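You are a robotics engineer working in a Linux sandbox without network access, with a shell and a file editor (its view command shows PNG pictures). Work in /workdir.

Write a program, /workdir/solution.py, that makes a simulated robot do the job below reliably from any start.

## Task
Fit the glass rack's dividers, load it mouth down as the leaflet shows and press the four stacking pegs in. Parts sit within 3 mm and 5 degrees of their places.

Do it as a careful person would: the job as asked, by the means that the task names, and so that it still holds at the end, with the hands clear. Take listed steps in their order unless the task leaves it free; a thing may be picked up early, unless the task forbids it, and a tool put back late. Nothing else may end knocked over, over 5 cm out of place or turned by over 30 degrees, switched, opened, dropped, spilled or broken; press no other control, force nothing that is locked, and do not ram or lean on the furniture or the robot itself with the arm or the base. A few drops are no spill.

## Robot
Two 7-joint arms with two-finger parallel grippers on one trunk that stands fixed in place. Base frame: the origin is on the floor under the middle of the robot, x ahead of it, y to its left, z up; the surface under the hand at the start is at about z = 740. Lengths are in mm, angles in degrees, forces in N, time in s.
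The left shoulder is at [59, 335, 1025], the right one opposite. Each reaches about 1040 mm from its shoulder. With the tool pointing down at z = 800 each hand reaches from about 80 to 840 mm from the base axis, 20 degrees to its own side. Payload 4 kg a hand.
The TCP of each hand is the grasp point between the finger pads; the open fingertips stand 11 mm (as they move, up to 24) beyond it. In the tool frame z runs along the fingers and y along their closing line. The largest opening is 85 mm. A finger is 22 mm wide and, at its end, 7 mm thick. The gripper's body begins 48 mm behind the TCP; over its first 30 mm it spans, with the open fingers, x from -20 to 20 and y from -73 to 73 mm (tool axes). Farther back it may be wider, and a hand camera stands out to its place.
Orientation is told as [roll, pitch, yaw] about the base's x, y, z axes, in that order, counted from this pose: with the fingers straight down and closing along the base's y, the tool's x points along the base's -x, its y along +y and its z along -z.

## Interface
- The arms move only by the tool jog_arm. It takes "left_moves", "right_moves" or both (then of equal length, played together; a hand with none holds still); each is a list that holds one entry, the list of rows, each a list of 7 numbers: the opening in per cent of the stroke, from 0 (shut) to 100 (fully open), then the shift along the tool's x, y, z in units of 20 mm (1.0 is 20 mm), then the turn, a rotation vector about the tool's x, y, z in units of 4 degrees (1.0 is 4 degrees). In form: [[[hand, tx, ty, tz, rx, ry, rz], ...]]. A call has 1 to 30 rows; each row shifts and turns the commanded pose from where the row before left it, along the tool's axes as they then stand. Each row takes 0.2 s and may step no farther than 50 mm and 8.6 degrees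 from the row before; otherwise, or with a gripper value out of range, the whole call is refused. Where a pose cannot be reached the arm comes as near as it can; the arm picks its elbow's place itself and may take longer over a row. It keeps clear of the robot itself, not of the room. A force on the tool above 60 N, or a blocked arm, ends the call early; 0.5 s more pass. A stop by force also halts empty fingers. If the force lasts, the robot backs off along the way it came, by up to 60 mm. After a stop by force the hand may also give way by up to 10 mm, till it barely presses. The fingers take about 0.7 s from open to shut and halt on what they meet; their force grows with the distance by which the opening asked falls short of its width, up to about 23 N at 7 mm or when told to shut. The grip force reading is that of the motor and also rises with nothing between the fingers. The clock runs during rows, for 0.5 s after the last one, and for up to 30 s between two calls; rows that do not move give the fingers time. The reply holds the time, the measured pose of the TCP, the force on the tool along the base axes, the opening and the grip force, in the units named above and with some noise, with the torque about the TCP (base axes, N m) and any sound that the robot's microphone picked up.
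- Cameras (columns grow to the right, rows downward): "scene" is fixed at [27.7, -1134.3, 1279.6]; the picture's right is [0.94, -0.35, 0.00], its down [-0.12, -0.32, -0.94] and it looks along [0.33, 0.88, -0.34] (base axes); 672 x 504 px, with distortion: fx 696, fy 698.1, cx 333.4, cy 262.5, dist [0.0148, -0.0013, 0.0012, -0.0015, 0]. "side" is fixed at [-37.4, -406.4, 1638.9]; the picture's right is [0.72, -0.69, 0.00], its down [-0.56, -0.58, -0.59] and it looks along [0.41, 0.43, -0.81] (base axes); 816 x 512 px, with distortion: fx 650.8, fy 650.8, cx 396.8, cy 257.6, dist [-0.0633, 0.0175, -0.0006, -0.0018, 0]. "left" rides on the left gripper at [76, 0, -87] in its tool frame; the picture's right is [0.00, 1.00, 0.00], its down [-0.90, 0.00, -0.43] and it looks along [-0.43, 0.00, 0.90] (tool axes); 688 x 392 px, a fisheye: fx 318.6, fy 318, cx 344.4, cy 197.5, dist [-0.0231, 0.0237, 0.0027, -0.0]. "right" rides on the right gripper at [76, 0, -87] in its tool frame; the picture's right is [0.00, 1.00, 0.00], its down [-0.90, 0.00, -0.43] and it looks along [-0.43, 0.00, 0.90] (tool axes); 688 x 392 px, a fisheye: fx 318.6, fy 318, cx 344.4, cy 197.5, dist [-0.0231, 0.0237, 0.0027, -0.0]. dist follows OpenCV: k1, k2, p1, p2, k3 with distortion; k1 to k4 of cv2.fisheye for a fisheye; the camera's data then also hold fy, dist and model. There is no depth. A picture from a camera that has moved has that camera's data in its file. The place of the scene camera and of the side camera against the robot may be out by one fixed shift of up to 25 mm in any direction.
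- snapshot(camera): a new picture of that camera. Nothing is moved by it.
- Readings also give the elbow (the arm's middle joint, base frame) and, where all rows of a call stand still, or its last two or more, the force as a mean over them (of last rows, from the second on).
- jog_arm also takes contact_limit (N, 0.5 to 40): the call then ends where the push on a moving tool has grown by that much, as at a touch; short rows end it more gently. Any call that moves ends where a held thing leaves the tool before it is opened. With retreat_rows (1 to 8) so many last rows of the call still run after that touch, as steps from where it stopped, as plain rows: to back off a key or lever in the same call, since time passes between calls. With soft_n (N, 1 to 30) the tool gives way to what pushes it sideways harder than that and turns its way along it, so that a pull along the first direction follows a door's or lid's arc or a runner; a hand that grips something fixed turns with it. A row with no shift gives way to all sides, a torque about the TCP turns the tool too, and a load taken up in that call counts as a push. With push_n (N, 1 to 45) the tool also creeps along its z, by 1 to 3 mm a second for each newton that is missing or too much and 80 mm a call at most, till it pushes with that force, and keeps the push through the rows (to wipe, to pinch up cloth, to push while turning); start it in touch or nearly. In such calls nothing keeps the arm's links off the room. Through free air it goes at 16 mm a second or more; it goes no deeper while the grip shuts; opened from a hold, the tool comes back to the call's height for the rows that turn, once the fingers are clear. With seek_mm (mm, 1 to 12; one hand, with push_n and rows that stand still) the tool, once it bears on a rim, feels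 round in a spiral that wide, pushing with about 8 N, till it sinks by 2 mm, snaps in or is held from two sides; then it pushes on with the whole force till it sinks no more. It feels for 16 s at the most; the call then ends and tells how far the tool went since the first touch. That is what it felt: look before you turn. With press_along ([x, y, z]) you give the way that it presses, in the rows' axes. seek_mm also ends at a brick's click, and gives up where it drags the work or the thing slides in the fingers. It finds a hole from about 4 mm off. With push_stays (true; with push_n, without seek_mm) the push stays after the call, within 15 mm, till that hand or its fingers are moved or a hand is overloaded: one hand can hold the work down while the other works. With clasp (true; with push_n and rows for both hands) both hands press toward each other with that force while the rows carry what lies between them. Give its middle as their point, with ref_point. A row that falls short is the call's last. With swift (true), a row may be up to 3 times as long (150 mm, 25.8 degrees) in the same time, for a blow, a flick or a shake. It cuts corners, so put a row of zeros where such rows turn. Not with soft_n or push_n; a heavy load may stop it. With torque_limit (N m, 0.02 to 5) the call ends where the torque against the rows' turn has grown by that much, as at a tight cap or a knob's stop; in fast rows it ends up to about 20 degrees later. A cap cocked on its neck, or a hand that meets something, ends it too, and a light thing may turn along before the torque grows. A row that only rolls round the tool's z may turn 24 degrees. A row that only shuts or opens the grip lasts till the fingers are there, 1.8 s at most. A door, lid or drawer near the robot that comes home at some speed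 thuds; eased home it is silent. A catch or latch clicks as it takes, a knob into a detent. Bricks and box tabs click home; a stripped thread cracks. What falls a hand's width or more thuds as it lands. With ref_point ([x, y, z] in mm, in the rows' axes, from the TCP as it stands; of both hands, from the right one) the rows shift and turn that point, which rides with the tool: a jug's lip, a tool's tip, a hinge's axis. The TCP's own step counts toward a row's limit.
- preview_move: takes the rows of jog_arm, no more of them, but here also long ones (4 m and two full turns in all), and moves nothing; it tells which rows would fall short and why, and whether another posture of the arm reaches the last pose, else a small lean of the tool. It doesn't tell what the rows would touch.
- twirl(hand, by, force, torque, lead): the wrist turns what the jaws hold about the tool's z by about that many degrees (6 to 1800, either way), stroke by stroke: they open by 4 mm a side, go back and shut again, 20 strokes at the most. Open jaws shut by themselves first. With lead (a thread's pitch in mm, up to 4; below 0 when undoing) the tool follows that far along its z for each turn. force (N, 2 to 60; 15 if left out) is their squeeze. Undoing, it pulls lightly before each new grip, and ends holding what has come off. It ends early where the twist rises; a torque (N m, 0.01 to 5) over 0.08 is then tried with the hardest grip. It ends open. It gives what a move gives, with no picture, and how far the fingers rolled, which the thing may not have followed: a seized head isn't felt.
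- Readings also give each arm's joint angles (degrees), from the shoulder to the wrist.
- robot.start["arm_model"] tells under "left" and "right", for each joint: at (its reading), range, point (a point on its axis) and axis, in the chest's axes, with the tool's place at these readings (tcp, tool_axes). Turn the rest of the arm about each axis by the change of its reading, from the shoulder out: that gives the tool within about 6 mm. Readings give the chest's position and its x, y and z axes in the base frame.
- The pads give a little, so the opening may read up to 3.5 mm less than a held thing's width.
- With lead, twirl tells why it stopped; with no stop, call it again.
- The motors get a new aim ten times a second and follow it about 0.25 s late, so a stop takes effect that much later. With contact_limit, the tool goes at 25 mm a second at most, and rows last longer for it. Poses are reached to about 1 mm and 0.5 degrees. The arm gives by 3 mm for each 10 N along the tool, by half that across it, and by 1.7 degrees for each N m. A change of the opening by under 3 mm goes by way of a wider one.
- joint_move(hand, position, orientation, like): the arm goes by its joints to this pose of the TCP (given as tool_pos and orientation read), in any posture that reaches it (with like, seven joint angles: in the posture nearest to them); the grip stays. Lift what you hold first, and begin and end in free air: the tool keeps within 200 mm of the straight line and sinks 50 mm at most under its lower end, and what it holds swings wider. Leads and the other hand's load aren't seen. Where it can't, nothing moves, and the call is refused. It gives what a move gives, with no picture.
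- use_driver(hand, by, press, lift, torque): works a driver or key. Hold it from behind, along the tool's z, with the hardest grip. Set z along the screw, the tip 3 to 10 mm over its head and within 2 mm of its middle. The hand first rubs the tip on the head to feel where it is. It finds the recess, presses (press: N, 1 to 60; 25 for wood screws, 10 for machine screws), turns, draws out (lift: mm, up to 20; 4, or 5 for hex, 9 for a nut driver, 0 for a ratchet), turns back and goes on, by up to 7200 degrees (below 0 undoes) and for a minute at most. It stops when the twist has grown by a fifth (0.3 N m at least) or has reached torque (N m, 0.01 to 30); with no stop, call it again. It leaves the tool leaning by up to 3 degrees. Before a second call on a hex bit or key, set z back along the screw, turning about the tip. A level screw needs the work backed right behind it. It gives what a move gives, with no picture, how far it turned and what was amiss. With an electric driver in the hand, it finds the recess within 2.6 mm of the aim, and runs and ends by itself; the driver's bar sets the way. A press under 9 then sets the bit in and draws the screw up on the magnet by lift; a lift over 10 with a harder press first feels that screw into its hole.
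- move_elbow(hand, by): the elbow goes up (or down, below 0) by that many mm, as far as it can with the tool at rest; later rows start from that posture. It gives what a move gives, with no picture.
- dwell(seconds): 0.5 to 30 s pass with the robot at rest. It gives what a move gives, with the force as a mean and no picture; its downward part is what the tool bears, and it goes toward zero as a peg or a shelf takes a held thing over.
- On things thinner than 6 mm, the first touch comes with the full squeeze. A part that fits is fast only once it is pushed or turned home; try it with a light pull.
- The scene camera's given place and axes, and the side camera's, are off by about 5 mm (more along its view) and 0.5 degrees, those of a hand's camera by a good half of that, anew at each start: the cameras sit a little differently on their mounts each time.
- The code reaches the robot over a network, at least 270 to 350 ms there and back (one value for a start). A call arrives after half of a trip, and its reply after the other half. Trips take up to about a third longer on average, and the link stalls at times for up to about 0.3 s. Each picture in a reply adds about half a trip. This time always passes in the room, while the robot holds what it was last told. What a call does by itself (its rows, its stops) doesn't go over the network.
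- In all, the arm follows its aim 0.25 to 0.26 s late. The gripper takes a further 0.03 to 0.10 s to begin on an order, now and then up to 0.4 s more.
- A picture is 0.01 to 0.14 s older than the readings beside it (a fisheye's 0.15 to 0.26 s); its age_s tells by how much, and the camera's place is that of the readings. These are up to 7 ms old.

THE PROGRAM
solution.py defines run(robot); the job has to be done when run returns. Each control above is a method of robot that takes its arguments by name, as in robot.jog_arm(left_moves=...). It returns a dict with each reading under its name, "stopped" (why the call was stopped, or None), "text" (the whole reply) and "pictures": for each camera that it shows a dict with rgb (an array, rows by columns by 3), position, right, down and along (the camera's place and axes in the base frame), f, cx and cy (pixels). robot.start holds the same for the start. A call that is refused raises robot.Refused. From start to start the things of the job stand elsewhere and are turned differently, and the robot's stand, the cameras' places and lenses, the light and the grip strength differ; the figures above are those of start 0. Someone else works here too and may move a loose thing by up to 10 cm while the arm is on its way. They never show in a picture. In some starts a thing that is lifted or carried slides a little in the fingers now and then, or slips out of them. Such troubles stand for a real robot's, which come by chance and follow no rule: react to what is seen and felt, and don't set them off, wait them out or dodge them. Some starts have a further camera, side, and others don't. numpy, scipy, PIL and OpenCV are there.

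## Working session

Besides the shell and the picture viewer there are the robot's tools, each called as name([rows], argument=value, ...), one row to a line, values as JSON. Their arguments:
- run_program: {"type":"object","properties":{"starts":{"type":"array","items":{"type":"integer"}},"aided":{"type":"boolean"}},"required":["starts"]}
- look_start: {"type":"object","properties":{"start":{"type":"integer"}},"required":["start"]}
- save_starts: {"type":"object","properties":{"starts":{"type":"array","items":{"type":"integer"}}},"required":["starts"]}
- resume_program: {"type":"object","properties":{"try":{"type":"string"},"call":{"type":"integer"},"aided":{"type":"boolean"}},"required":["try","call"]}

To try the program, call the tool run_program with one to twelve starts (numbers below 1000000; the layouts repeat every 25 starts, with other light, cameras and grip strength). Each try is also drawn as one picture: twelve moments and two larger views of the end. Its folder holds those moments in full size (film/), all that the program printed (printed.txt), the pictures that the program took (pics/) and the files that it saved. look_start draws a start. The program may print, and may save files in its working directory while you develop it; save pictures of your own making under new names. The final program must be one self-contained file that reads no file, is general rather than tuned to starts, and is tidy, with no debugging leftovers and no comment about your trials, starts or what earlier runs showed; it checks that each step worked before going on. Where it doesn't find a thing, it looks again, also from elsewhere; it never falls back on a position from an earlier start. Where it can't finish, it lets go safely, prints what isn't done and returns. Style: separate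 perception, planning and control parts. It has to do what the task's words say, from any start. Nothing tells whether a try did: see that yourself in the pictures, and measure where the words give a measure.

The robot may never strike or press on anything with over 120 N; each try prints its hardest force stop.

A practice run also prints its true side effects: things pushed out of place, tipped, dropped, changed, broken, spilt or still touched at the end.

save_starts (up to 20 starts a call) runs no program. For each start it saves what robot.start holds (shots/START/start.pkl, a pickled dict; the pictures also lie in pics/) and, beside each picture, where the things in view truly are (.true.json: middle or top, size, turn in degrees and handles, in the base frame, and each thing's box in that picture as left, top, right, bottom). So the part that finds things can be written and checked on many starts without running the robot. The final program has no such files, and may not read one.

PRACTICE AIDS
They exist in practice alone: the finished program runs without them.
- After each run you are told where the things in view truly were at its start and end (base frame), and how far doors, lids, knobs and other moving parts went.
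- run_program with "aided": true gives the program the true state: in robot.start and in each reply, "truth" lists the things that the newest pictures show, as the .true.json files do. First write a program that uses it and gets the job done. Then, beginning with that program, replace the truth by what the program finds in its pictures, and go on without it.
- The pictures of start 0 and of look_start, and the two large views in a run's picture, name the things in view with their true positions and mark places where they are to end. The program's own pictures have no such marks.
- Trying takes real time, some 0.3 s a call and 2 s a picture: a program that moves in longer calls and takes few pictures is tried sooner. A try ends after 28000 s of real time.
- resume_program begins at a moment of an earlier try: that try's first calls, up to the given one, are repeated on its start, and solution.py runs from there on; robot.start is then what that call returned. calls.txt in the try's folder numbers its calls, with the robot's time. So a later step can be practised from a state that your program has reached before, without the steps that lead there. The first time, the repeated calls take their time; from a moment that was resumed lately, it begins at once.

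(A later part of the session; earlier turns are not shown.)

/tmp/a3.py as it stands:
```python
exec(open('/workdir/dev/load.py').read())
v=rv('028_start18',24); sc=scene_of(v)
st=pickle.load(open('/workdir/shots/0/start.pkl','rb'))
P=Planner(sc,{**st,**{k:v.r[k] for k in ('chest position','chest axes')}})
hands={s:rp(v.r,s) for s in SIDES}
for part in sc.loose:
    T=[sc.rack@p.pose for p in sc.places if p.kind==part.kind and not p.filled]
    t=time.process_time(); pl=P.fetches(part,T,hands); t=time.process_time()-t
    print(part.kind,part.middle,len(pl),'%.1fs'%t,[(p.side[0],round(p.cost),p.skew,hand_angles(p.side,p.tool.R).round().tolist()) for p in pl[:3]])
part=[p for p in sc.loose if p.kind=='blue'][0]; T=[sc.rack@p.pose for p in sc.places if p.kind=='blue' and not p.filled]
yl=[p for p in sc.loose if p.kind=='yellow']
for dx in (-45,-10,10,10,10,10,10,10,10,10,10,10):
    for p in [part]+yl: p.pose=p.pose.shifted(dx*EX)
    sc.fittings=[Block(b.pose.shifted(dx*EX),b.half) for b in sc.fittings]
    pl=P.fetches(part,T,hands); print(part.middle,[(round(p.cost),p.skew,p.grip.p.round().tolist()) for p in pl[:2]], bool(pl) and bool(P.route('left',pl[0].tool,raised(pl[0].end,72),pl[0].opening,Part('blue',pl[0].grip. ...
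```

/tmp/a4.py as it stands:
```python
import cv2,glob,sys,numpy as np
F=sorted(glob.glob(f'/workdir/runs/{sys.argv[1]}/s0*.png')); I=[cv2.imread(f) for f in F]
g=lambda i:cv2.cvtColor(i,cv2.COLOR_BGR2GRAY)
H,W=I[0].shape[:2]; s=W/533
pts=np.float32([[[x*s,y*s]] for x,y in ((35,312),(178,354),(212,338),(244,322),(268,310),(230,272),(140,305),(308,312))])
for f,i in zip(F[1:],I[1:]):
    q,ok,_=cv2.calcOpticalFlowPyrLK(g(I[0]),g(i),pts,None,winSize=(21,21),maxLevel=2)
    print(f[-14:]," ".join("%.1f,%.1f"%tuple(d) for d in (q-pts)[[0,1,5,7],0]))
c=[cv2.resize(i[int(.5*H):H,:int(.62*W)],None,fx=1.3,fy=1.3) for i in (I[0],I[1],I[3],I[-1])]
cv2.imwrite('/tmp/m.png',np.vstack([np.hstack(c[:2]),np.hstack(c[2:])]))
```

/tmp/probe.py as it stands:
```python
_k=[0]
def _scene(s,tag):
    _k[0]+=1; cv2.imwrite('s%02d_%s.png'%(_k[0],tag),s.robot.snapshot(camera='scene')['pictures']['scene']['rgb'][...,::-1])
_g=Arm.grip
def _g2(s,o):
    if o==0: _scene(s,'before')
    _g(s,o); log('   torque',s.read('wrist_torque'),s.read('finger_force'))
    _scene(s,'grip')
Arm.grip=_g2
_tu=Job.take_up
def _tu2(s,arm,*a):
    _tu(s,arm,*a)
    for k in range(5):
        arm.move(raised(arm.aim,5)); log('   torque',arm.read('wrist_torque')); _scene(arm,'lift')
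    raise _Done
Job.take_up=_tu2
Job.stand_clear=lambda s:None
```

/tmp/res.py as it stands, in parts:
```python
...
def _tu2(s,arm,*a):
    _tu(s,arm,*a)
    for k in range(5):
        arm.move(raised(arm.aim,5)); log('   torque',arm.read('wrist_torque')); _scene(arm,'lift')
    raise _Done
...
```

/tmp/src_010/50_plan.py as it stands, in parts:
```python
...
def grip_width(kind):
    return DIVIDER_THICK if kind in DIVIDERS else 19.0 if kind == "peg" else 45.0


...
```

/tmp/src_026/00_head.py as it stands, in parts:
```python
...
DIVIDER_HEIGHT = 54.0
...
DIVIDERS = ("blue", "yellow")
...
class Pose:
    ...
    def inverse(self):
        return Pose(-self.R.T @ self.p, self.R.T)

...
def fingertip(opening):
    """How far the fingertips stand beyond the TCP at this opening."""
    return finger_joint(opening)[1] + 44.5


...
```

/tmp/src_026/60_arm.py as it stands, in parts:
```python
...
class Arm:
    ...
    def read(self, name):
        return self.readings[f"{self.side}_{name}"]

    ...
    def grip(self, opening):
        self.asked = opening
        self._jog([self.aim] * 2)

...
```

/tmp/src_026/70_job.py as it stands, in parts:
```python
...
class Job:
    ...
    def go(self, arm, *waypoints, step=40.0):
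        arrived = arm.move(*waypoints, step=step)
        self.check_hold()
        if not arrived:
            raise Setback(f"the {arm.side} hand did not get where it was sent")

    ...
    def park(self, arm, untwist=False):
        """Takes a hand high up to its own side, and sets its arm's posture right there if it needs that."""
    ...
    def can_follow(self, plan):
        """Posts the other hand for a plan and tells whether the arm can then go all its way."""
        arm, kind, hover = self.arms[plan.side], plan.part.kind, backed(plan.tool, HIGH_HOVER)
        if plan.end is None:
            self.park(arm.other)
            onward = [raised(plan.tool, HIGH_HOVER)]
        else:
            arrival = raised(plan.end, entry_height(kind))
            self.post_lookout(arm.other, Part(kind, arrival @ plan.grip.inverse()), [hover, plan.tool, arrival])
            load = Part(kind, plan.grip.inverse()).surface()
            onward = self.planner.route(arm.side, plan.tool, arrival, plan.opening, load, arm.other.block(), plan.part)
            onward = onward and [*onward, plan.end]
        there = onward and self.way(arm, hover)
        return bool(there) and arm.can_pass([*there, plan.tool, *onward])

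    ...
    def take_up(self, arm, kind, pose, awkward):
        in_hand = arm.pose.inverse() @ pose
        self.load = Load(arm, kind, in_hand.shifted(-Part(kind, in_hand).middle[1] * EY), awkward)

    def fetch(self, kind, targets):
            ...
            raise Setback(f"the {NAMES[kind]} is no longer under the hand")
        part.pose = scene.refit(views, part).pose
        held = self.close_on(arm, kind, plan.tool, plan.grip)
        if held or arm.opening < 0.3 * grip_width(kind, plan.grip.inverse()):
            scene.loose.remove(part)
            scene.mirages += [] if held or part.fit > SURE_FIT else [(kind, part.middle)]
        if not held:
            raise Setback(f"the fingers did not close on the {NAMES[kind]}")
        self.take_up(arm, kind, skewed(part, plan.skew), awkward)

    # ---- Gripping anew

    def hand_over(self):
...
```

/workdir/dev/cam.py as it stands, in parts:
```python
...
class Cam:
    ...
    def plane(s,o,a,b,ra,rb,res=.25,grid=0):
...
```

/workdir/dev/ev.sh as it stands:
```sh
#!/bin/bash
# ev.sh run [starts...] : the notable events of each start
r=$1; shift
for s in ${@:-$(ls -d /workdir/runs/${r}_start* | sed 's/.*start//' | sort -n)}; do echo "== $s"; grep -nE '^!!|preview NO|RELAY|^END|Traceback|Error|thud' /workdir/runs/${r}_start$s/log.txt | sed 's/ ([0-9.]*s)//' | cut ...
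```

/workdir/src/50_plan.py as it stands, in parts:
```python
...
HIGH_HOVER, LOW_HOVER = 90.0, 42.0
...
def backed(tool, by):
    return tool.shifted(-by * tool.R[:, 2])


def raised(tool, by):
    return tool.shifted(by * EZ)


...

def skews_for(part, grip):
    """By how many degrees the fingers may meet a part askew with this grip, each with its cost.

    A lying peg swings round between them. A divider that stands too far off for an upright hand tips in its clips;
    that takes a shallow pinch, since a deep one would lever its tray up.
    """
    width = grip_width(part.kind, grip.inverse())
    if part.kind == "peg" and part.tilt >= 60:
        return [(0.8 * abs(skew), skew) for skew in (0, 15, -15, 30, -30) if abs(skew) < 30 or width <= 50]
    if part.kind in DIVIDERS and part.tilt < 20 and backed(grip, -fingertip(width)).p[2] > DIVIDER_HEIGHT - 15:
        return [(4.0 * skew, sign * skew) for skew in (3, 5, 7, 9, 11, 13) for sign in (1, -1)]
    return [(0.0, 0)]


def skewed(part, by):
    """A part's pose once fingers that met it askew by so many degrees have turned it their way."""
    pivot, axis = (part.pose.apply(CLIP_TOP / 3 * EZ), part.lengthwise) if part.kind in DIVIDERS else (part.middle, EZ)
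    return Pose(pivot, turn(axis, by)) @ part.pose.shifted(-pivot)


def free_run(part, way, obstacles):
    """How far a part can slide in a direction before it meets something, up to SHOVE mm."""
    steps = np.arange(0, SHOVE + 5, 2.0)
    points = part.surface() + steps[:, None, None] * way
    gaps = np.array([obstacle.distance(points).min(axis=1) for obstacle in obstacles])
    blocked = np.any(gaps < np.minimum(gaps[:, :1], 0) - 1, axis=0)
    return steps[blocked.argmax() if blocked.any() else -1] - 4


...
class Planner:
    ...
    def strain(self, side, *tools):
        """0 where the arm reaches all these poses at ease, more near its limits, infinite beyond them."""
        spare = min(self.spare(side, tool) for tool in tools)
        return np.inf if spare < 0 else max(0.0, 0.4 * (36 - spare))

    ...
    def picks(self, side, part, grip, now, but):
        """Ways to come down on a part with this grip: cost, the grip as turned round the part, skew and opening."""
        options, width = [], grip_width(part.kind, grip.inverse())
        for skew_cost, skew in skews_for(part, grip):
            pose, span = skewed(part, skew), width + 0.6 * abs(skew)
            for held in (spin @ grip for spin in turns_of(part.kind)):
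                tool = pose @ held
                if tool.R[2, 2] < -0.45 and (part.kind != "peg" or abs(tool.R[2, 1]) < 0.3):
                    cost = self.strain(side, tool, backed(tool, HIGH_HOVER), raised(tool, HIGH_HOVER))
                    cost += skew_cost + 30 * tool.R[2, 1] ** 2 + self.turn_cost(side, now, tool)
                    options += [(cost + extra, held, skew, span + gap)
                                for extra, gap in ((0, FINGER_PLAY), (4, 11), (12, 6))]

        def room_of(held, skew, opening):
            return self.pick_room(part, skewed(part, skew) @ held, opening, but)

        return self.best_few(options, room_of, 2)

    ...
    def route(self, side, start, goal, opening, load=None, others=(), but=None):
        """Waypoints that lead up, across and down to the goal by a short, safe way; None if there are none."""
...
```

```bash
cd /workdir; W=170 N=24 dev/ev.sh 033 18 68 93 118 143 69 70 71 72 73 74 | grep -vE "untwist|TUMBLED"
```

```text
== 18
86:!! SETBACK in put_in : the blue divider slipped out of the fingers
98:!! EXAMINED [807.  279.2 771.2] t0 f0.93
194:!! LOST clear [ 566.9 -218.3  788.3]
195:!! FOUND clear [ 550.9 -238.1  788.4] tilt 0 fit 0.86
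196:!! SETBACK in fetch : the tasting glass is no longer under the hand
325:!! no route right [ 762.  -303.8  820.6] [-26. -15. -60.] -> [675.9   1.8 894.7] [-20.  -22.4 -41.8]
326:!! no route right [ 761.  -304.6  820.6] [-21.2 -21.2 -45. ] -> [675.9   1.8 894.7] [-20.  -22.4 -41.8]
484:!! LOST peg [710.  464.  750.5]
485:!! FOUND peg [710.9 461.4 749.7] tilt 87 fit 0.58
486:!! SETBACK in fetch : the stacking peg or its neighbours are not where they were
492:!! LOST peg [710.9 461.4 749.7]
493:!! FOUND peg [709.8 480.4 767.5] tilt 0 fit 0.67
494:!! SETBACK in fetch : the stacking peg or its neighbours are not where they were
525:!! no route right [ 524.5 -344.5  924.4] [ 53.3  17.2 -35. ] -> [ 509.3 -113.7  958.5] [42.  0.  0.]
592:!! LOST peg [709.8 480.4 767.5]
593:!! FOUND peg [710.9 462.4 749.7] tilt 87 fit 0.70
594:!! SETBACK in fetch : the stacking peg or its neighbours are not where they were
674:END 17
== 68
201:!! SETBACK in put_in : the tasting glass slipped out of the fingers
213:!! EXAMINED [ 762.5 -391.3  788. ] t0 f0.83 | [ 665.5 -303.8  788.8] t0 f0.70
398:!! LOST brass [ 563.6 -302.   782.1]
399:!! FOUND brass [ 535.3 -378.9  782. ] tilt 0 fit 0.84
400:!! SETBACK in fetch : the brass measure is no longer under the hand
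487:!! no route right [ 505.9 -341.4  939.1] [ 48.    5.4 -21.9] -> [ 509.6 -116.2  958.5] [42.  0.  0.]
520:!! no route right [ 508.8 -116.4  958.5] [42. -0.  0.] -> [559.8 -36.8 958.5] [ 27.  -32.2 -50. ]
607:END 17
== 93
303:!! no route right [ 559.6 -382.8  821.6] [-10.6 -10.6 -45. ] -> [676.6  -1.6 895.7] [-10.  -11.2 -41.7]
304:!! no route right [ 559.2 -383.4  821.6] [ -7.5 -13.  -30. ] -> [676.6  -1.6 895.7] [-10.  -11.2 -41.7]
372:!! SETBACK in put_in : the brass measure slipped out of the fingers
384:!! EXAMINED [ 661.8 -388.3  781.9] t0 f0.98 | [ 567.4 -304.5  782.5] t0 f0.84
619:END 17
== 118
311:!! no route right [ 559.3 -382.8  821.5] [-10.6 -10.6 -45. ] -> [676.5  -1.9 895.7] [ -9.9 -11.3 -41.4]
312:!! no route right [ 558.8 -383.3  821.5] [ -7.5 -13.  -30. ] -> [676.5  -1.9 895.7] [ -9.9 -11.3 -41.4]
470:!! no route right [ 507.3 -342.4  938.3] [ 47.9   5.5 -21.9] -> [ 507.  -118.   958.5] [42.  0.  0.]
498:!! no route right [ 505.7 -117.1  958.3] [42.   0.  -0.1] -> [558.1 -35.7 958.5] [ 27.  -32.2 -50. ]
582:END 17
== 143
25:  preview NO right right hand would fall short: row 2, 3 (row 2: joint 6, 7 at its end (1 is at the shoulder); short by 41.0 mm and 0.0 degrees; another posture of the
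28:  preview NO right right hand would fall short: row 2, 3, 4 (row 2: joint 7 at its end (1 is at the shoulder); short by 36.0 mm and 37.0 degrees; another posture of th
29:  preview NO right right hand would fall short: row 2, 3, 4, 5 (row 2: joint 7 at its end (1 is at the shoulder); short by 6.0 mm and 49.0 degrees; another posture of 
30:  preview NO right right hand would fall short: row 2, 3, 4, 5 (row 2: joint 7 at its end (1 is at the shoulder); short by 36.0 mm and 48.0 degrees; another posture of
31:!! SETBACK in calibrate : the rack did not keep its place in the pictures
504:!! no route right [ 506.4 -340.7  938.6] [ 48.1   5.4 -21.8] -> [ 509.  -115.1  958.5] [42.  0.  0.]
535:!! no route right [ 507.3 -114.9  958.5] [42.1  0.  -0. ] -> [559.7 -35.9 958.5] [ 27.  -32.2 -50. ]
621:END 17
== 69
46:!! LOST peg [234.4   0.1 767.4]
62:!! EXAMINED [556.9 215.7 771.5] t0 f0.95 | [289.2 421.2 751. ] t97 f0.60 | [236.3  -0.1 767.5] t1 f0.49
74:!! EXAMINED [556.9 215.7 771.5] t0 f0.95 | [289.  420.3 751.6] t97 f0.70 | [236.3  -0.1 767.5] t1 f0.49 | [638.1 261.9 767.5] t1 f0.63
401:!! no route left [371.2 222.8 950.7] [-46.4  13.7  11.8] -> [385.6  77.5 970.7] [-41.4   7.3 -10. ]
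462:!! no route left [287.8 440.5 768.4] [-36.7  -2.3  93.1] -> [ 497.3 -178.9  861.9] [ 30.3 -51.8  30.3]
468:!! LOST peg [289.  420.3 751.6]
469:!! SETBACK in fetch : the stacking peg or its neighbours are not where they were
581:!! EXAMINED 
601:!! EXAMINED 
617:!! EXAMINED [288.5 419.9 749.5] t88 f0.48
675:END 17
== 70
559:END 17
== 71
70:!! no route left [589.9 319.2 796.6] [ 0.1 -0.2 88.3] -> [419.5  31.5 870.4] [ 0.  -0.  87.6]
71:!! no route left [590.2 329.2 796.6] [ 0.1 -0.2 88.3] -> [419.9  41.5 870.4] [ 0.  -0.  87.6]
72:!! no route left [589.7 312.2 796.6] [ 0.1 -0.2 88.3] -> [419.2  24.5 870.4] [ 0.  -0.  87.6]
145:!! SETBACK in put_in : the yellow divider slipped out of the fingers
158:!! EXAMINED [534.4 328.2 771.9] t0 f0.89
225:!! no route left [456.7 303.7 976.7] [-39.4 -14.4  20.1] -> [489.8 245.6 976.7] [-41.4  -7.3  10. ]
255:!! no route left [489.7 245.3 976.4] [-41.4  -7.3  10.1] -> [523.4 181.  976.7] [-42.   0.   0.]
294:!! LOST green [ 450.9 -174.3  785.3]
295:!! FOUND green [ 372.2 -169.2  785.2] tilt 0 fit 1.00
296:!! SETBACK in fetch : the green beaker is no longer under the hand
323:!! no route left [448.9 325.4 952.4] [-48.    5.4  21.9] -> [423.6 248.3 973.8] [-41.4  -7.3  10. ]
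355:!! no route left [423.2 247.4 973.9] [-41.4  -7.4  10.1] -> [457.6 184.1 973.8] [-42.   0.   0.]
442:!! no route left [379.2 262.5 950.7] [-48.    5.3  21.9] -> [391.8 186.9 970.7] [-42.   0.   0.]
615:END 17
== 72
192:!! no route left [355.4 289.2 956.6] [-48.1   5.4  21.8] -> [346.5 223.8 956.5] [-48.    5.5  21.9]
286:!! no route left [418.9 281.8 953.5] [-48.    5.5  21.8] -> [412.  215.7 953.7] [-48.    5.5  21.9]
317:!! no route left [410.9 216.4 953.5] [-48.    5.5  21.8] -> [418.2 139.7 973.8] [-42.   0.   0.]
379:!! no route left [461.2 261.2 971.2] [-41.3  -7.2  10. ] -> [454.8 196.2 970.7] [-41.4  -7.3  10. ]
412:!! no route left [453.  196.2 970.4] [-41.3  -7.2  10. ] -> [483.9 132.  970.7] [-42.   0.   0.]
539:!! no route right [ 386.3 -306.5  925.2] [ 44.1  34.6 -15. ] -> [369.3 -90.8 958.5] [41.4  7.3 10. ]
603:END 17
== 73
389:!! no route left [520.8  93.1 970.8] [-42.   0.   0.] -> [522.7  27.3 970.7] [-42.   0.   0.]
433:!! no route left [413.3  -2.2 767.7] [ 37.  -20.3 241.1] -> [ 476.4 -209.5  866.8] [-43.8  10.5 256.4]
566:END 17
== 74
139:!! SETBACK in put_in : the yellow divider slipped out of the fingers
153:!! EXAMINED [635.8 202.5 771.8] t3 f0.90
212:!! no route left [482.7 165.6 976.6] [-42.   -0.   -0.1] -> [482.7  99.4 976.7] [-42.   0.   0.]
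225:!! SETBACK in put_in : the tasting glass slipped out of the fingers
237:!! EXAMINED [ 657.3 -471.   788.1] t0 f0.76 | [ 553.5 -390.4  788.6] t0 f0.70
375:!! SETBACK in put_in : the green beaker met something on its way in
616:END 17
```

```bash
cd /workdir; for s in 18 71 74 68 93; do echo == $s; grep -B7 -A0 "slipped out" runs/033_start$s/log.txt | grep -E "PLAN|HELD|#|slipped" | tail -4 | cut -c1-200; done; echo; for s in 18 43 68 93 118 143; do grep -A14 "PLAN left blue at \[80" runs/033_start$s/log.txt | grep -E "HELD" | cut -c1-100;  grep -A22 "PLAN left blue at \[80" runs/033_start$s/log.txt | grep -E "INHAND|slid"| cut -c1-100; done; echo; grep -h -B2 "slipped out" runs/02[0-6]_*/log.txt | grep -E "stopped in row" | sed -E 's/.*(n[0-9]+) .*(stopped in row [0-9]+).*/\1 \2/' | tr '\n' ';'
```

```text
== 18
     #95 l t167.4 n2 [802.1 292.9 807.7] e [ 0.2  0.6 -0.6] [-0. -7. 88.] F [2.1 0.3 0.1] w 3.3    
HELD blue w 3.3 in hand [10.7 -0.2 63.7] ax[   0    1 -100] yaw-0.1 (1.3s)
     #98 l t170.9 n21 [775.3 249.2 884.8] e [153.9 221.    3.1] [-0. -6. 75.] F [ 0.2 -1.9 -0.3] w 0.3   stopped in row 8 (left hand): the held thing left the tool; the commanded pose is now the measu
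!! SETBACK in put_in : the blue divider slipped out of the fingers
== 71
     #144 l t248.2 n2 [535.  320.4 796.9] e [0.1 0.4 0.2] [ 0. -0. 89.] F [-0.4 -0.5  0.2] w 3.4    
HELD yellow w 3.4 in hand [-10.1   0.   52.5] ax[   0    0 -100] yaw-179.6 (1.1s)
     #147 l t251.5 n25 [524.5 288.6 845.6] e [ 61.1 217.1 -24.9] [  0.  -1. 111.] F [0.1 0.2 0.6] w 0.0   stopped in row 8 (left hand): the held thing left the tool; the commanded pose is now the meas
!! SETBACK in put_in : the yellow divider slipped out of the fingers
== 74
     #222 r t385.6 n2 [ 557.9 -386.4  824.4] e [-0.1  0.1  1. ] [  0.  -0. -60.] F [ 0.2 -1.1 -0.3] w 44.6    
HELD clear w 44.6 in hand [-0.  -0.  79.6] ax[   0    0 -100] yaw119.6 (2.2s)
     #225 r t389.4 n21 [ 552.2 -364.5  930.6] e [  78.9 -253.2   33. ] [  0.  -0. -60.] F [0.8 3.  0.6] w 0.1   stopped in row 8 (right hand): the held thing left the tool; the commanded pose is now t
!! SETBACK in put_in : the tasting glass slipped out of the fingers
== 68
HELD clear w 44.0 in hand [ 0.1 -0.2 78.4] ax[   0    0 -100] yaw164.6 (2.1s)
     #198 l t346.0 n5 [561.6 134.4 974.4] e [ 1.4  0.6 -2.3] [-42.  -0.   0.] F [ 0.4 -0.7 -0.1] w 84.7    
     #200 r t348.9 n20 [ 612.5 -254.9  881.5] e [  61.6 -177.9  -14.9] [  0.  -0. -15.] F [-0.6  2.1  1.2] w 0.0   stopped in row 8 (right hand): the held thing left the tool; the commanded pose is no
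!! SETBACK in put_in : the tasting glass slipped out of the fingers
== 93
     #347 r t588.1 n2 [ 564.2 -302.3  823. ] e [-0.1 -0.1  0. ] [   0.   -0. -135.] F [ 0.4 -0.8  0.4] w 45.6    
HELD brass w 45.6 in hand [ 0.3 -0.  78.6] ax[   0    0 -100] yaw45.4 (2.6s)
     #350 r t592.6 n25 [ 561.  -252.6  887.1] e [  17.8 -307.7   -9.5] [   0.   -0. -134.] F [-1.5  2.   1. ] w 0.0   stopped in row 7 (right hand): the held thing left the tool; the commanded pose is
!! SETBACK in put_in : the brass measure slipped out of the fingers

HELD blue w 3.3 in hand [10.7 -0.2 63.7] ax[   0    1 -100] yaw-0.1 (1.3s)
HELD blue w 3.5 in hand [-0.6 -0.  64. ] ax[   0    0 -100] yaw-0.0 (5.0s)
  INHAND blue [-1.  -0.2 62.4] ax[   1    0 -100] yaw-0.1 fit 0.88 (0.1s)
  slid 2.1 (0.2s)
HELD blue w 3.4 in hand [-9.6 -0.1 64.6] ax[   0    0 -100] yaw0.1 (1.3s)
HELD blue w 3.6 in hand [-9.4 -0.1 64.5] ax[   0    0 -100] yaw0.2 (1.3s)
  INHAND blue [-9.7  0.4 63.6] ax[   0    0 -100] yaw0.1 fit 0.93 (0.1s)
  slid 1.3 (0.2s)
HELD blue w 3.1 in hand [ 8.9 -0.2 64.6] ax[   1    1 -100] yaw-0.2 (1.2s)
  INHAND blue [ 7.6 -0.1 69.7] ax[   4    1 -100] yaw-0.1 fit 0.94 (0.1s)
  slid 7.8 (0.3s)
HELD blue w 3.3 in hand [-0.5  0.  64.9] ax[   0    0 -100] yaw-0.1 (1.1s)
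  INHAND blue [-0.1  0.4 64.2] ax[   0   -1 -100] yaw-0.1 fit 0.87 (0.1s)
  slid 1.2 (0.2s)
HELD blue w 3.0 in hand [-9.9 -0.2 64.9] ax[  -1    1 -100] yaw-0.1 (1.1s)
  INHAND blue [-10.3   0.1  64.2] ax[  -1    0 -100] yaw-0.0 fit 0.88 (0.1s)
  slid 1.6 (0.2s)

n26 stopped in row 8;n23 stopped in row 7;n20 stopped in row 7;n30 stopped in row 14;n26 stopped in row 3;n30 stopped in row 29;n15 stopped in row 11;n30 stopped in row 3;n25 stopped in row 8;n22 stopped in row 8;n21 stopped in row 9;n21 stopped in row 7;n20 stopped in row 9;n15 stopped in row 9;n13 stopped in row 8;n24 stopped in row 8;n30 stopped in row 9;n16 stopped in row 8;n25 stopped in row 8;
```

View /workdir/runs/033_start43/film.png

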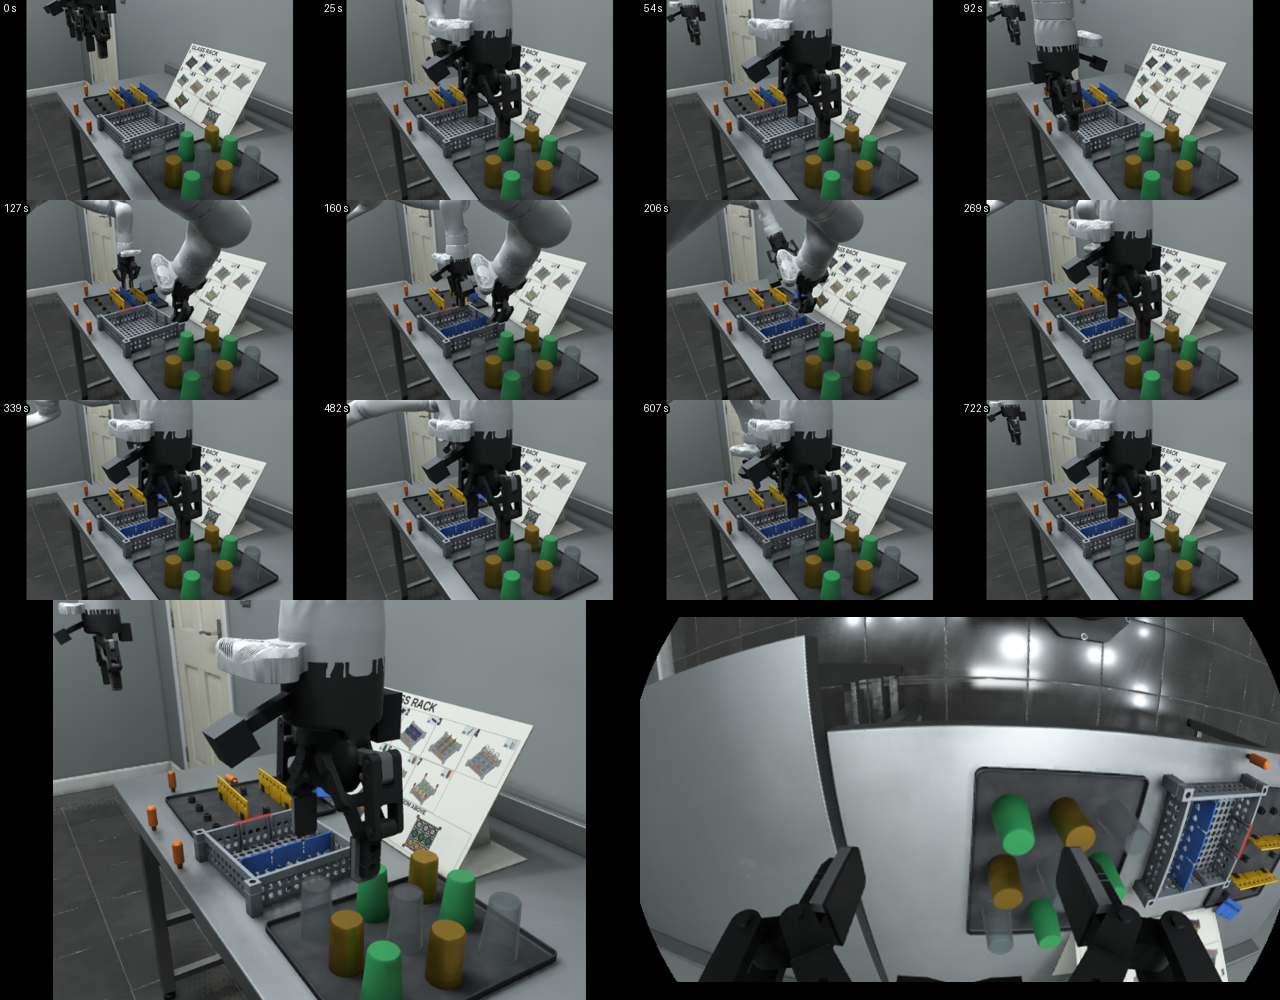

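```bash
cd /workdir; python3 - <<'E'
f='src/50_plan.py'; s=open(f).read()
def sub(a,b):
    global s
    assert s.count(a)==1,a
    s=s.replace(a,b)
a=s.index('def skews_for'); b=s.index('def skewed')
s=s[:a]+'''def skews_for(part, grip):
    """By how many degrees the fingers may meet a part askew with this grip, each with its cost.

    A lying peg swings round between them. A divider that stands too far off for an upright hand tips in its clips;
    beyond their play that takes a shallow pinch, since a deep one would lever the tray up.
    """
    width = grip_width(part.kind, grip.inverse())
    if part.kind == "peg" and part.tilt >= 60:
        return [(0.8 * abs(skew), skew) for skew in (0, 15, -15, 30, -30) if abs(skew) < 30 or width <= 50]
    if part.kind not in DIVIDERS or part.tilt >= 20:
        return [(0.0, 0)]
    shallow = backed(grip, -fingertip(width)).p[2] > DIVIDER_HEIGHT - 15
    return [(4.0 * abs(skew), skew) for skew in ((8, -8, 10, -10, 13, -13) if shallow else range(-6, 7, 2))]


'''+s[b:]
sub('''def free_run(''','''def lifted(kind, tool, skew):
    """Where the hand goes once it holds a part: straight up, but a tipped divider is drawn out along its plane."""
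    return backed(tool, HIGH_HOVER) if skew and kind in DIVIDERS else raised(tool, HIGH_HOVER)


def free_run(''')
sub('''cost = self.strain(side, tool, backed(tool, HIGH_HOVER), raised(tool, HIGH_HOVER))''','''cost = self.strain(side, tool, backed(tool, HIGH_HOVER), lifted(part.kind, tool, skew))''')
open(f,'w').write(s)
E
python3 /tmp/a3.py | cut -c1-150| grep -vE "^(green|brass|clear|peg)"
```

```text
blue [808.13 281.81 771.24] 102 1.7s [('l', 46, 6, [-0.0, -6.0, 88.0]), ('l', 46, 6, [-0.0, -6.0, 88.0]), ('l', 46, 6, [-0.0, -6.0, 88.0])]
yellow [642.34 286.86 771.24] 16 0.2s [('l', 3, 0, [-0.0, 0.0, 88.0]), ('l', 3, 0, [-0.0, 0.0, 88.0]), ('l', 6, 0, [-0.0, 0.0, 88.0])]
yellow [753.02 283.35 771.05] 24 0.3s [('l', 12, 0, [-0.0, -0.0, 88.0]), ('l', 13, 0, [-0.0, -0.0, 88.0]), ('l', 14, 2, [-0.0, -2.0, 88.0])]
[763.13 281.81 771.24] [(22, 0, [10.0, -0.0, 52.0]), (22, 0, [0.0, 0.0, 52.0])] True
[753.13 281.81 771.24] [(18, 0, [10.0, -0.0, 52.0]), (19, 0, [0.0, 0.0, 52.0])] True
[763.13 281.81 771.24] [(22, 0, [10.0, -0.0, 52.0]), (22, 0, [0.0, 0.0, 52.0])] True
[773.13 281.81 771.24] [(28, 2, [10.0, -0.0, 52.0]), (28, 2, [0.0, 0.0, 52.0])] True
[783.13 281.81 771.24] [(34, 4, [10.0, -0.0, 52.0]), (34, 4, [0.0, 0.0, 52.0])] True
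[793.13 281.81 771.24] [(38, 4, [10.0, -0.0, 52.0]), (38, 4, [0.0, 0.0, 52.0])] True
[803.13 281.81 771.24] [(44, 6, [10.0, -0.0, 52.0]), (44, 6, [0.0, 0.0, 52.0])] True
[813.13 281.81 771.24] [(77, 6, [49.0, -0.0, 52.0]), (78, 6, [49.0, -0.0, 52.0])] True
[823.13 281.81 771.24] [(109, 8, [10.0, -0.0, 64.0]), (110, 8, [0.0, 0.0, 64.0])] True
[833.13 281.81 771.24] [(115, 10, [10.0, -0.0, 64.0]), (116, 10, [0.0, 0.0, 64.0])] True
[843.13 281.81 771.24] [(119, 10, [10.0, -0.0, 64.0]), (120, 10, [0.0, 0.0, 64.0])] True
[853.13 281.81 771.24] [(128, 13, [10.0, -0.0, 64.0]), (129, 13, [0.0, 0.0, 64.0])] True
```

```bash
cd /workdir; python3 - <<'E'
def edit(f,*pairs):
    s=open(f).read()
    for a,b in pairs:
        assert s.count(a)==1,a
        s=s.replace(a,b)
    open(f,'w').write(s)
edit('src/50_plan.py',
('''    return [(4.0 * abs(skew), skew) for skew in ((8, -8, 10, -10, 13, -13) if shallow else range(-6, 7, 2))]
''','''    skews = (9, 11, 13) if shallow else (0, 2, 4, 6, 7)
    return [(4.0 * skew, signed) for skew in skews for signed in sorted({skew, -skew})]
'''),
('''def lifted(kind, tool, skew):
    """Where the hand goes once it holds a part: straight up, but a tipped divider is drawn out along its plane."""
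    return backed(tool, HIGH_HOVER) if skew and kind in DIVIDERS else raised(tool, HIGH_HOVER)
''','''def is_tipped(part, skew):
    """Whether a part is a divider that is tipped in its clips, and so has to be drawn out along its own plane."""
    return part.kind in DIVIDERS and skew != 0
'''),
('''                    cost = self.strain(side, tool, backed(tool, HIGH_HOVER), lifted(part.kind, tool, skew))
''','''                    lifted = tool if is_tipped(part, skew) else raised(tool, HIGH_HOVER)
                    cost = self.strain(side, tool, backed(tool, HIGH_HOVER), lifted)
'''))
edit('src/70_job.py',
('''        arm, kind, hover = self.arms[plan.side], plan.part.kind, backed(plan.tool, HIGH_HOVER)
        if plan.end is None:
            self.park(arm.other)
            onward = [raised(plan.tool, HIGH_HOVER)]
''','''        arm, kind, hover = self.arms[plan.side], plan.part.kind, backed(plan.tool, HIGH_HOVER)
        leaving = hover if is_tipped(plan.part, plan.skew) else plan.tool
        if plan.end is None:
            self.park(arm.other)
            onward = [raised(leaving, HIGH_HOVER)]
'''),
('''self.planner.route(arm.side, plan.tool, arrival, plan.opening''','''self.planner.route(arm.side, leaving, arrival, plan.opening'''),
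('''        self.take_up(arm, kind, skewed(part, plan.skew), awkward)
''','''        self.take_up(arm, kind, skewed(part, plan.skew), awkward)
        if is_tipped(part, plan.skew):
            self.go(arm, backed(plan.tool, HIGH_HOVER), step=20.0)
'''))
E
python3 dev/resume.py 028_start18 24 1; sed -e 's/arm.move(raised(arm.aim,5))/arm.move(backed(arm.aim,5))/' /tmp/probe.py >> /tmp/res.py; dev/build.sh debug /tmp/res.py
```

```text
resume at call 82 loose []
```

resume_program(try="028_start18", call=82)

```text
start 18: the program ran to its end; ended at 178 s after 25 calls; force stops 0; side effects: crate lower0 is still touched; picture: runs/034_start18/film.png
truly, at the start (base frame, mm): 
truly, at the end (base frame, mm): 
Not done: 1 of 2 of the kind 'blue divider' not seen in place.
Not done: 2 of 2 of the kind 'yellow divider' not seen in place.
Not done: 3 of 3 of the kind 'tasting glass' not seen in place.
Not done: 3 of 3 of the kind 'green beaker' not seen in place.
Not done: 3 of 3 of the kind 'brass measure' not seen in place.
Not done: 4 of 4 of the kind 'stacking peg' not seen in place.
```

```bash
cd /workdir; r=$(ls runs | tail -1); echo $r; grep -E -A40 "PLAN" runs/$r/log.txt | grep -vE "look|recheck" | cut -c1-150 | tail -20; python3 /tmp/a4.py $r
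```

```text
034_start18
PLAN left blue at [808.1 281.8 771.2] tilt 0 cost 45.7 skew 6 open 28 tool [803.1 272.  796.4] [-0.4 -6.2 88.1] end [601.6  27.6 798.4] [ 0. -0.  3.] 
     #5 l t156.8 n16 [795.3 270.5 886.5] e [ 2.  -2.1  0.6] [-0. -6. 88.] F [ 0.1 -0.7 -1.2] w 28.2    
     #7 l t158.9 n3 [798.9 270.1 836.4] e [ 0.4 -2.  -1.7] [-0. -6. 88.] F [-1.2  0.9  0.4] w 28.2    
     #9 l t161.1 n2 [799.  273.1 838.6] e [ 0.9 -0.4 -0.6] [-0. -6. 88.] F [-0.9 -0.5 -0.4] w 28.2    
     #10 l t162.3 n2 [797.7 273.1 838.8] e [-0.2  0.5  0.3] [-0. -6. 88.] F [ 0.5  0.2 -0.1] w 28.2    
     #11 l t163.6 n2 [798.6 272.1 837.4] e [ 0.1  0.1 -0.6] [-0. -6. 88.] F [ 0.2 -0.5  0. ] w 28.2    
     #12 l t166.4 n10 [802.9 271.9 796.6] e [ 0.  -0.1 -0.2] [-1. -6. 89.] F [-0.6 -0.3  0.8] w 28.2  {'contact_limit': 4.0}  
     #13 l t168.6 n2 [802.8 272.  796.8] e [-0.1  0.1  0.1] [-1. -6. 88.] F [ 2.  -0.3  0. ] w 3.1    
   torque [0.0, 0.07, -0.09] 21.6
     #14 l t170.4 n2 [802.3 270.7 801.8] e [-0.  -1.3  0.1] [-1. -6. 88.] F [-2.5  0.7  1. ] w 3.1    
   torque [-0.03, 0.09, -0.09]
     #15 l t172.2 n2 [802.1 272.4 806.9] e [0.3 0.9 0.2] [-0. -6. 88.] F [-1.6  0.8 -1.1] w 3.1    
   torque [-0.01, 0.07, -0.11]
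     #16 l t174.1 n2 [802.5 272.9 811.2] e [ 1.1  1.  -0.6] [-0. -6. 88.] F [-2.3 -0.6 -1.6] w 3.1    
   torque [0.03, 0.05, -0.11]
     #17 l t175.8 n2 [802.4 272.9 816.5] e [ 1.1  0.5 -0. ] [-1. -6. 89.] F [0.4 0.4 0.2] w 3.1    
   torque [-0.01, -0.01, 0.02]
     #18 l t177.6 n2 [800.5 273.1 821.5] e [-0.7  0.5  0. ] [-1. -6. 89.] F [ 0.6 -0.5  0.1] w 3.1    
   torque [0.02, -0.02, 0.02]
END 1
8/s02_grip.png -0.0,-0.0 0.0,0.0 0.0,0.0 0.0,0.0
8/s03_lift.png 0.3,-0.1 0.2,-0.0 0.2,0.0 0.2,0.0
8/s04_lift.png 0.3,-0.1 0.2,-0.0 0.2,0.0 0.2,0.1
8/s05_lift.png 0.3,-0.1 0.1,-0.0 0.2,0.0 0.2,0.1
8/s06_lift.png 0.3,-0.1 0.2,-0.0 0.2,0.0 0.2,0.0
8/s07_lift.png 0.3,-0.1 0.1,-0.0 0.2,0.0 0.2,0.0
```

```bash
cd /workdir; sed -n '478,494p;586,606p' runs/033_start18/log.txt | grep -vE "^     #" | cut -c1-190; echo; sed -n '462,470p;570,640p' runs/033_start69/log.txt | grep -vE "^     #" | cut -c1-190; echo; sed -n 362,377p runs/033_start74/log.txt | cut -c1-220
```

```text
MEASURE brass [-66.  66.] err [0.7 0.3 0.3] fit 0.92 d [-0.7 -0.1  0.3] (0.1s)
PLAN left peg at [710.  464.  750.5] tilt 95 cost 48.4 skew 15 open 49 tool [704.5 483.1 767.9] [-34.   -9.8 106. ] end [ 496.1 -129.4  831.9] [ 32.9 -50.2  33.2] (1.9s)
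     look v108 left [690.4 532.2 841.4] call 451
  recheck  (0.2s)
!! LOST peg [710.  464.  750.5]
!! FOUND peg [710.9 461.4 749.7] tilt 87 fit 0.58
!! SETBACK in fetch : the stacking peg or its neighbours are not where they were
PLAN left peg at [710.9 461.4 749.7] tilt 87 cost 51.4 skew 15 open 49 tool [705.9 477.6 769.8] [-25.5  -7.9 107.2] end [ 496.1 -129.4  831.9] [ 32.9 -50.2  33.2] (1.7s)
     look v109 left [693.6 517.1 851.4] call 456
  recheck  (0.3s)
!! LOST peg [710.9 461.4 749.7]
!! FOUND peg [709.8 480.4 767.5] tilt 0 fit 0.67
!! SETBACK in fetch : the stacking peg or its neighbours are not where they were
MEASURE peg [-108.  108.] err [0.6 0.5 0.3] fit 0.96 d [-0.2  0.5  0.5] (0.1s)
PLAN left peg at [709.8 480.4 767.5] tilt 0 cost 24.2 skew 0 open 40 tool [703.6 480.4 787.7] [  0. -30.  -0.] end [ 722.1 -104.   834. ] [-13.5 -26.8 -26.7] (1.4s)
     look v128 left [658.6 480.4 864.3] call 547
  recheck  (0.2s)
!! LOST peg [709.8 480.4 767.5]
!! FOUND peg [710.9 462.4 749.7] tilt 87 fit 0.70
!! SETBACK in fetch : the stacking peg or its neighbours are not where they were
PLAN left peg at [710.9 462.4 749.7] tilt 87 cost 69.1 skew 15 open 49 tool [702.5 482.4 768.3] [-39.  -16.3 112.9] end [ 710.9 -112.2  836.4] [ 14.1 -42.7  18.3] (3.3s)
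     look v129 left [679.6 538.3 834.5] call 554
  recheck p[-0.9 -0.7  0.1]:0.59 (0.1s)
     look v130 left [692.6 507.7 801.5] call 556
HELD peg w 19.2 in hand [22.5 -0.1 47.8] ax[-70   0 -71] yaw-0.1 (3.6s)

!! no route left [287.8 440.5 768.4] [-36.7  -2.3  93.1] -> [ 497.3 -178.9  861.9] [ 30.3 -51.8  30.3] (0.0s)
PLAN left peg at [289.  420.3 751.6] tilt 97 cost 38.4 skew 0 open 40 tool [287.8 440.5 768.4] [-36.7  -2.3  93.1] end [ 281.2 -161.   831.9] [-29.7 -52.1 -29.7] (2.0s)
     look v107 left [282.2 496.5 841.3] call 432
  recheck  (0.2s)
!! LOST peg [289.  420.3 751.6]
!! SETBACK in fetch : the stacking peg or its neighbours are not where they were
     look v129 left [339.2 -61.9 966.5] call 522
  rack [405.1 -62.4] 0.18 share 0.91 (0.0s)
  stray peg [321.  -59.7 770. ] (0.0s)
     look v130 left [328.6 -47.8 926.4] call 525
     look v131 left [344.4 -47.2 923.8] call 528
     look v132 left [320.6   4.4 911.9] call 531
!! TUMBLED peg [325.1 -60.6 795.5] ax[ 8. 15. 99.] x[-70.  71.  -5.] fit 0.65 (2.0s)
!! EXAMINED  (2.0s)
  recheck  (0.7s)
     look v133 left [340.4 162.1 954.8] call 534
  stray peg None (0.0s)
  recheck  (0.1s)
     look v134 left [729.9 244.3 954. ] call 537
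  stray peg None (0.0s)
  recheck  (0.1s)
     look v135 left [561.6 418.8 964. ] call 540
  stray peg [309.  427.8 770. ] (0.0s)
     look v136 left [332.  415.8 924.9] call 543
     look v137 left [263.6 507.5 896.6] call 546
     look v138 left [342.3 483.2 911.9] call 549
!! TUMBLED peg [288.7 419.7 751.5] ax[ -6. 100.   1.] x[100.   6.  -1.] fit 0.75 (1.3s)
!! EXAMINED  (1.5s)
  recheck  (0.1s)
     look v139 right [ 558.  -340.5  965.2] call 552
  stray peg None (0.0s)
  recheck  (0.2s)
     look v140 left [369.9 468.5 954. ] call 555
  stray peg [297.2 432.3 770. ] (0.0s)
     look v141 left [311.4 453.8 924.4] call 558
     look v142 left [317.7 420.  924.5] call 561
     look v143 left [309.9 440.8 926.3] call 564
!! TUMBLED peg [288.3 419.8 751.4] ax[ -6. 100.   3.] x[-74.  -3. -67.] fit 0.81 (1.4s)
!! EXAMINED [288.5 419.9 749.5] t88 f0.48 (1.5s)
  recheck p[0.  0.  0.1]:0.48 (0.2s)
PLAN left peg at [288.6 419.9 749.6] tilt 88 cost 50.5 skew 0 open 40 tool [288.9 437.4 769.3] [-28.2   1.5  92.7] end [283.5  32.3 831.9] [ 42.5 -42.3  45.1] (11.8s)
     look v144 left [290.2 480.1 847.9] call 570
  recheck p[ 0.3 -0.7 -0.1]:0.54 (0.1s)
     look v145 left [289.  456.8 806.3] call 572
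HELD peg w 18.6 in hand [29.8 -0.  39.8] ax[-87   0 -50] yaw116.6 (12.3s)
     look v146 left [281.8  30.5 860.6] call 580
     look v147 right [ 368.3 -165.2  939.1] call 581
  rack [405.6 -62.4] 0.25 share 0.76 (0.0s)
  rack [405.6 -62.4] 0.25 share 0.76 (0.0s)
  rack [405.6 -62.4] 0.25 share 0.75 (0.0s)
  INHAND peg [28.5 -0.  40.6] ax[-85   0 -52] yaw117.7 fit 0.64 (0.4s)
  slid 1.6 (1.4s)

  INHAND green [ 0.2  0.3 79.9] ax[  -1    0 -100] yaw-59.9 fit 0.79 (0.1s)
  slid 1.6 (0.2s)
     #350 r t592.0 n2 [ 539.1 -178.7  886.8] e [-0.1 -0.2 -0.1] [   0.    0. -240.] F [-0.7  0.1 -0.5] w 43.3    
     #351 r t595.3 n12 [ 539.1 -178.3  835.5] e [-0.2  0.   0.5] [   1.   -0. -240.] F [ 0.   1.  -0.3] w 43.3  {'contact_limit': 4.0}  
     #352 r t596.6 n2 [ 539.8 -177.8  832.7] e [0.5 0.7 1. ] [   1.    1. -240.] F [-0.3  0.2  2.5] w 42.4    
     #353 r t597.9 n2 [ 539.  -178.   833.1] e [0.1 0.9 1.8] [   1.    0. -240.] F [-1.3  0.7  5.1] w 42.4    
     #354 r t599.2 n4 [ 538.7 -178.1  833.2] e [-0.5  1.3 13. ] [   1.   -0. -240.] F [ 1.1 -0.1  0.5] w 42.4  {'contact_limit': 3.0} stopped in row 2 (right hand): the force on the tool changed by as much as was asked; 
     #355 r t602.5 n12 [ 538.9 -178.4  923. ] e [-0.3  0.1  0.1] [   0.    0. -240.] F [ 0.1 -0.1  0.3] w 42.4    
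     look v089 right [ 538.9 -178.4  923. ] call 356
     look v090 left [547.2  32.5 974.5] call 357
  rack [ 539.3 -111.9] 179.59 share 0.91 (0.0s)
  INHAND green [ 0.6  0.2 86.8] ax[  -3    0 -100] yaw-59.9 fit 0.77 (0.1s)
  slid 7.3 (0.2s)
!! SETBACK in put_in : the green beaker met something on its way in
     #360 r t606.8 n5 [ 540.5 -179.4  904.3] e [ 0.4 -0.4 -0.5] [   1.    1. -226.] F [ 0.   0.8 -0.2] w 42.4    
     look v091 right [ 540.5 -179.4  904.3] call 361
```

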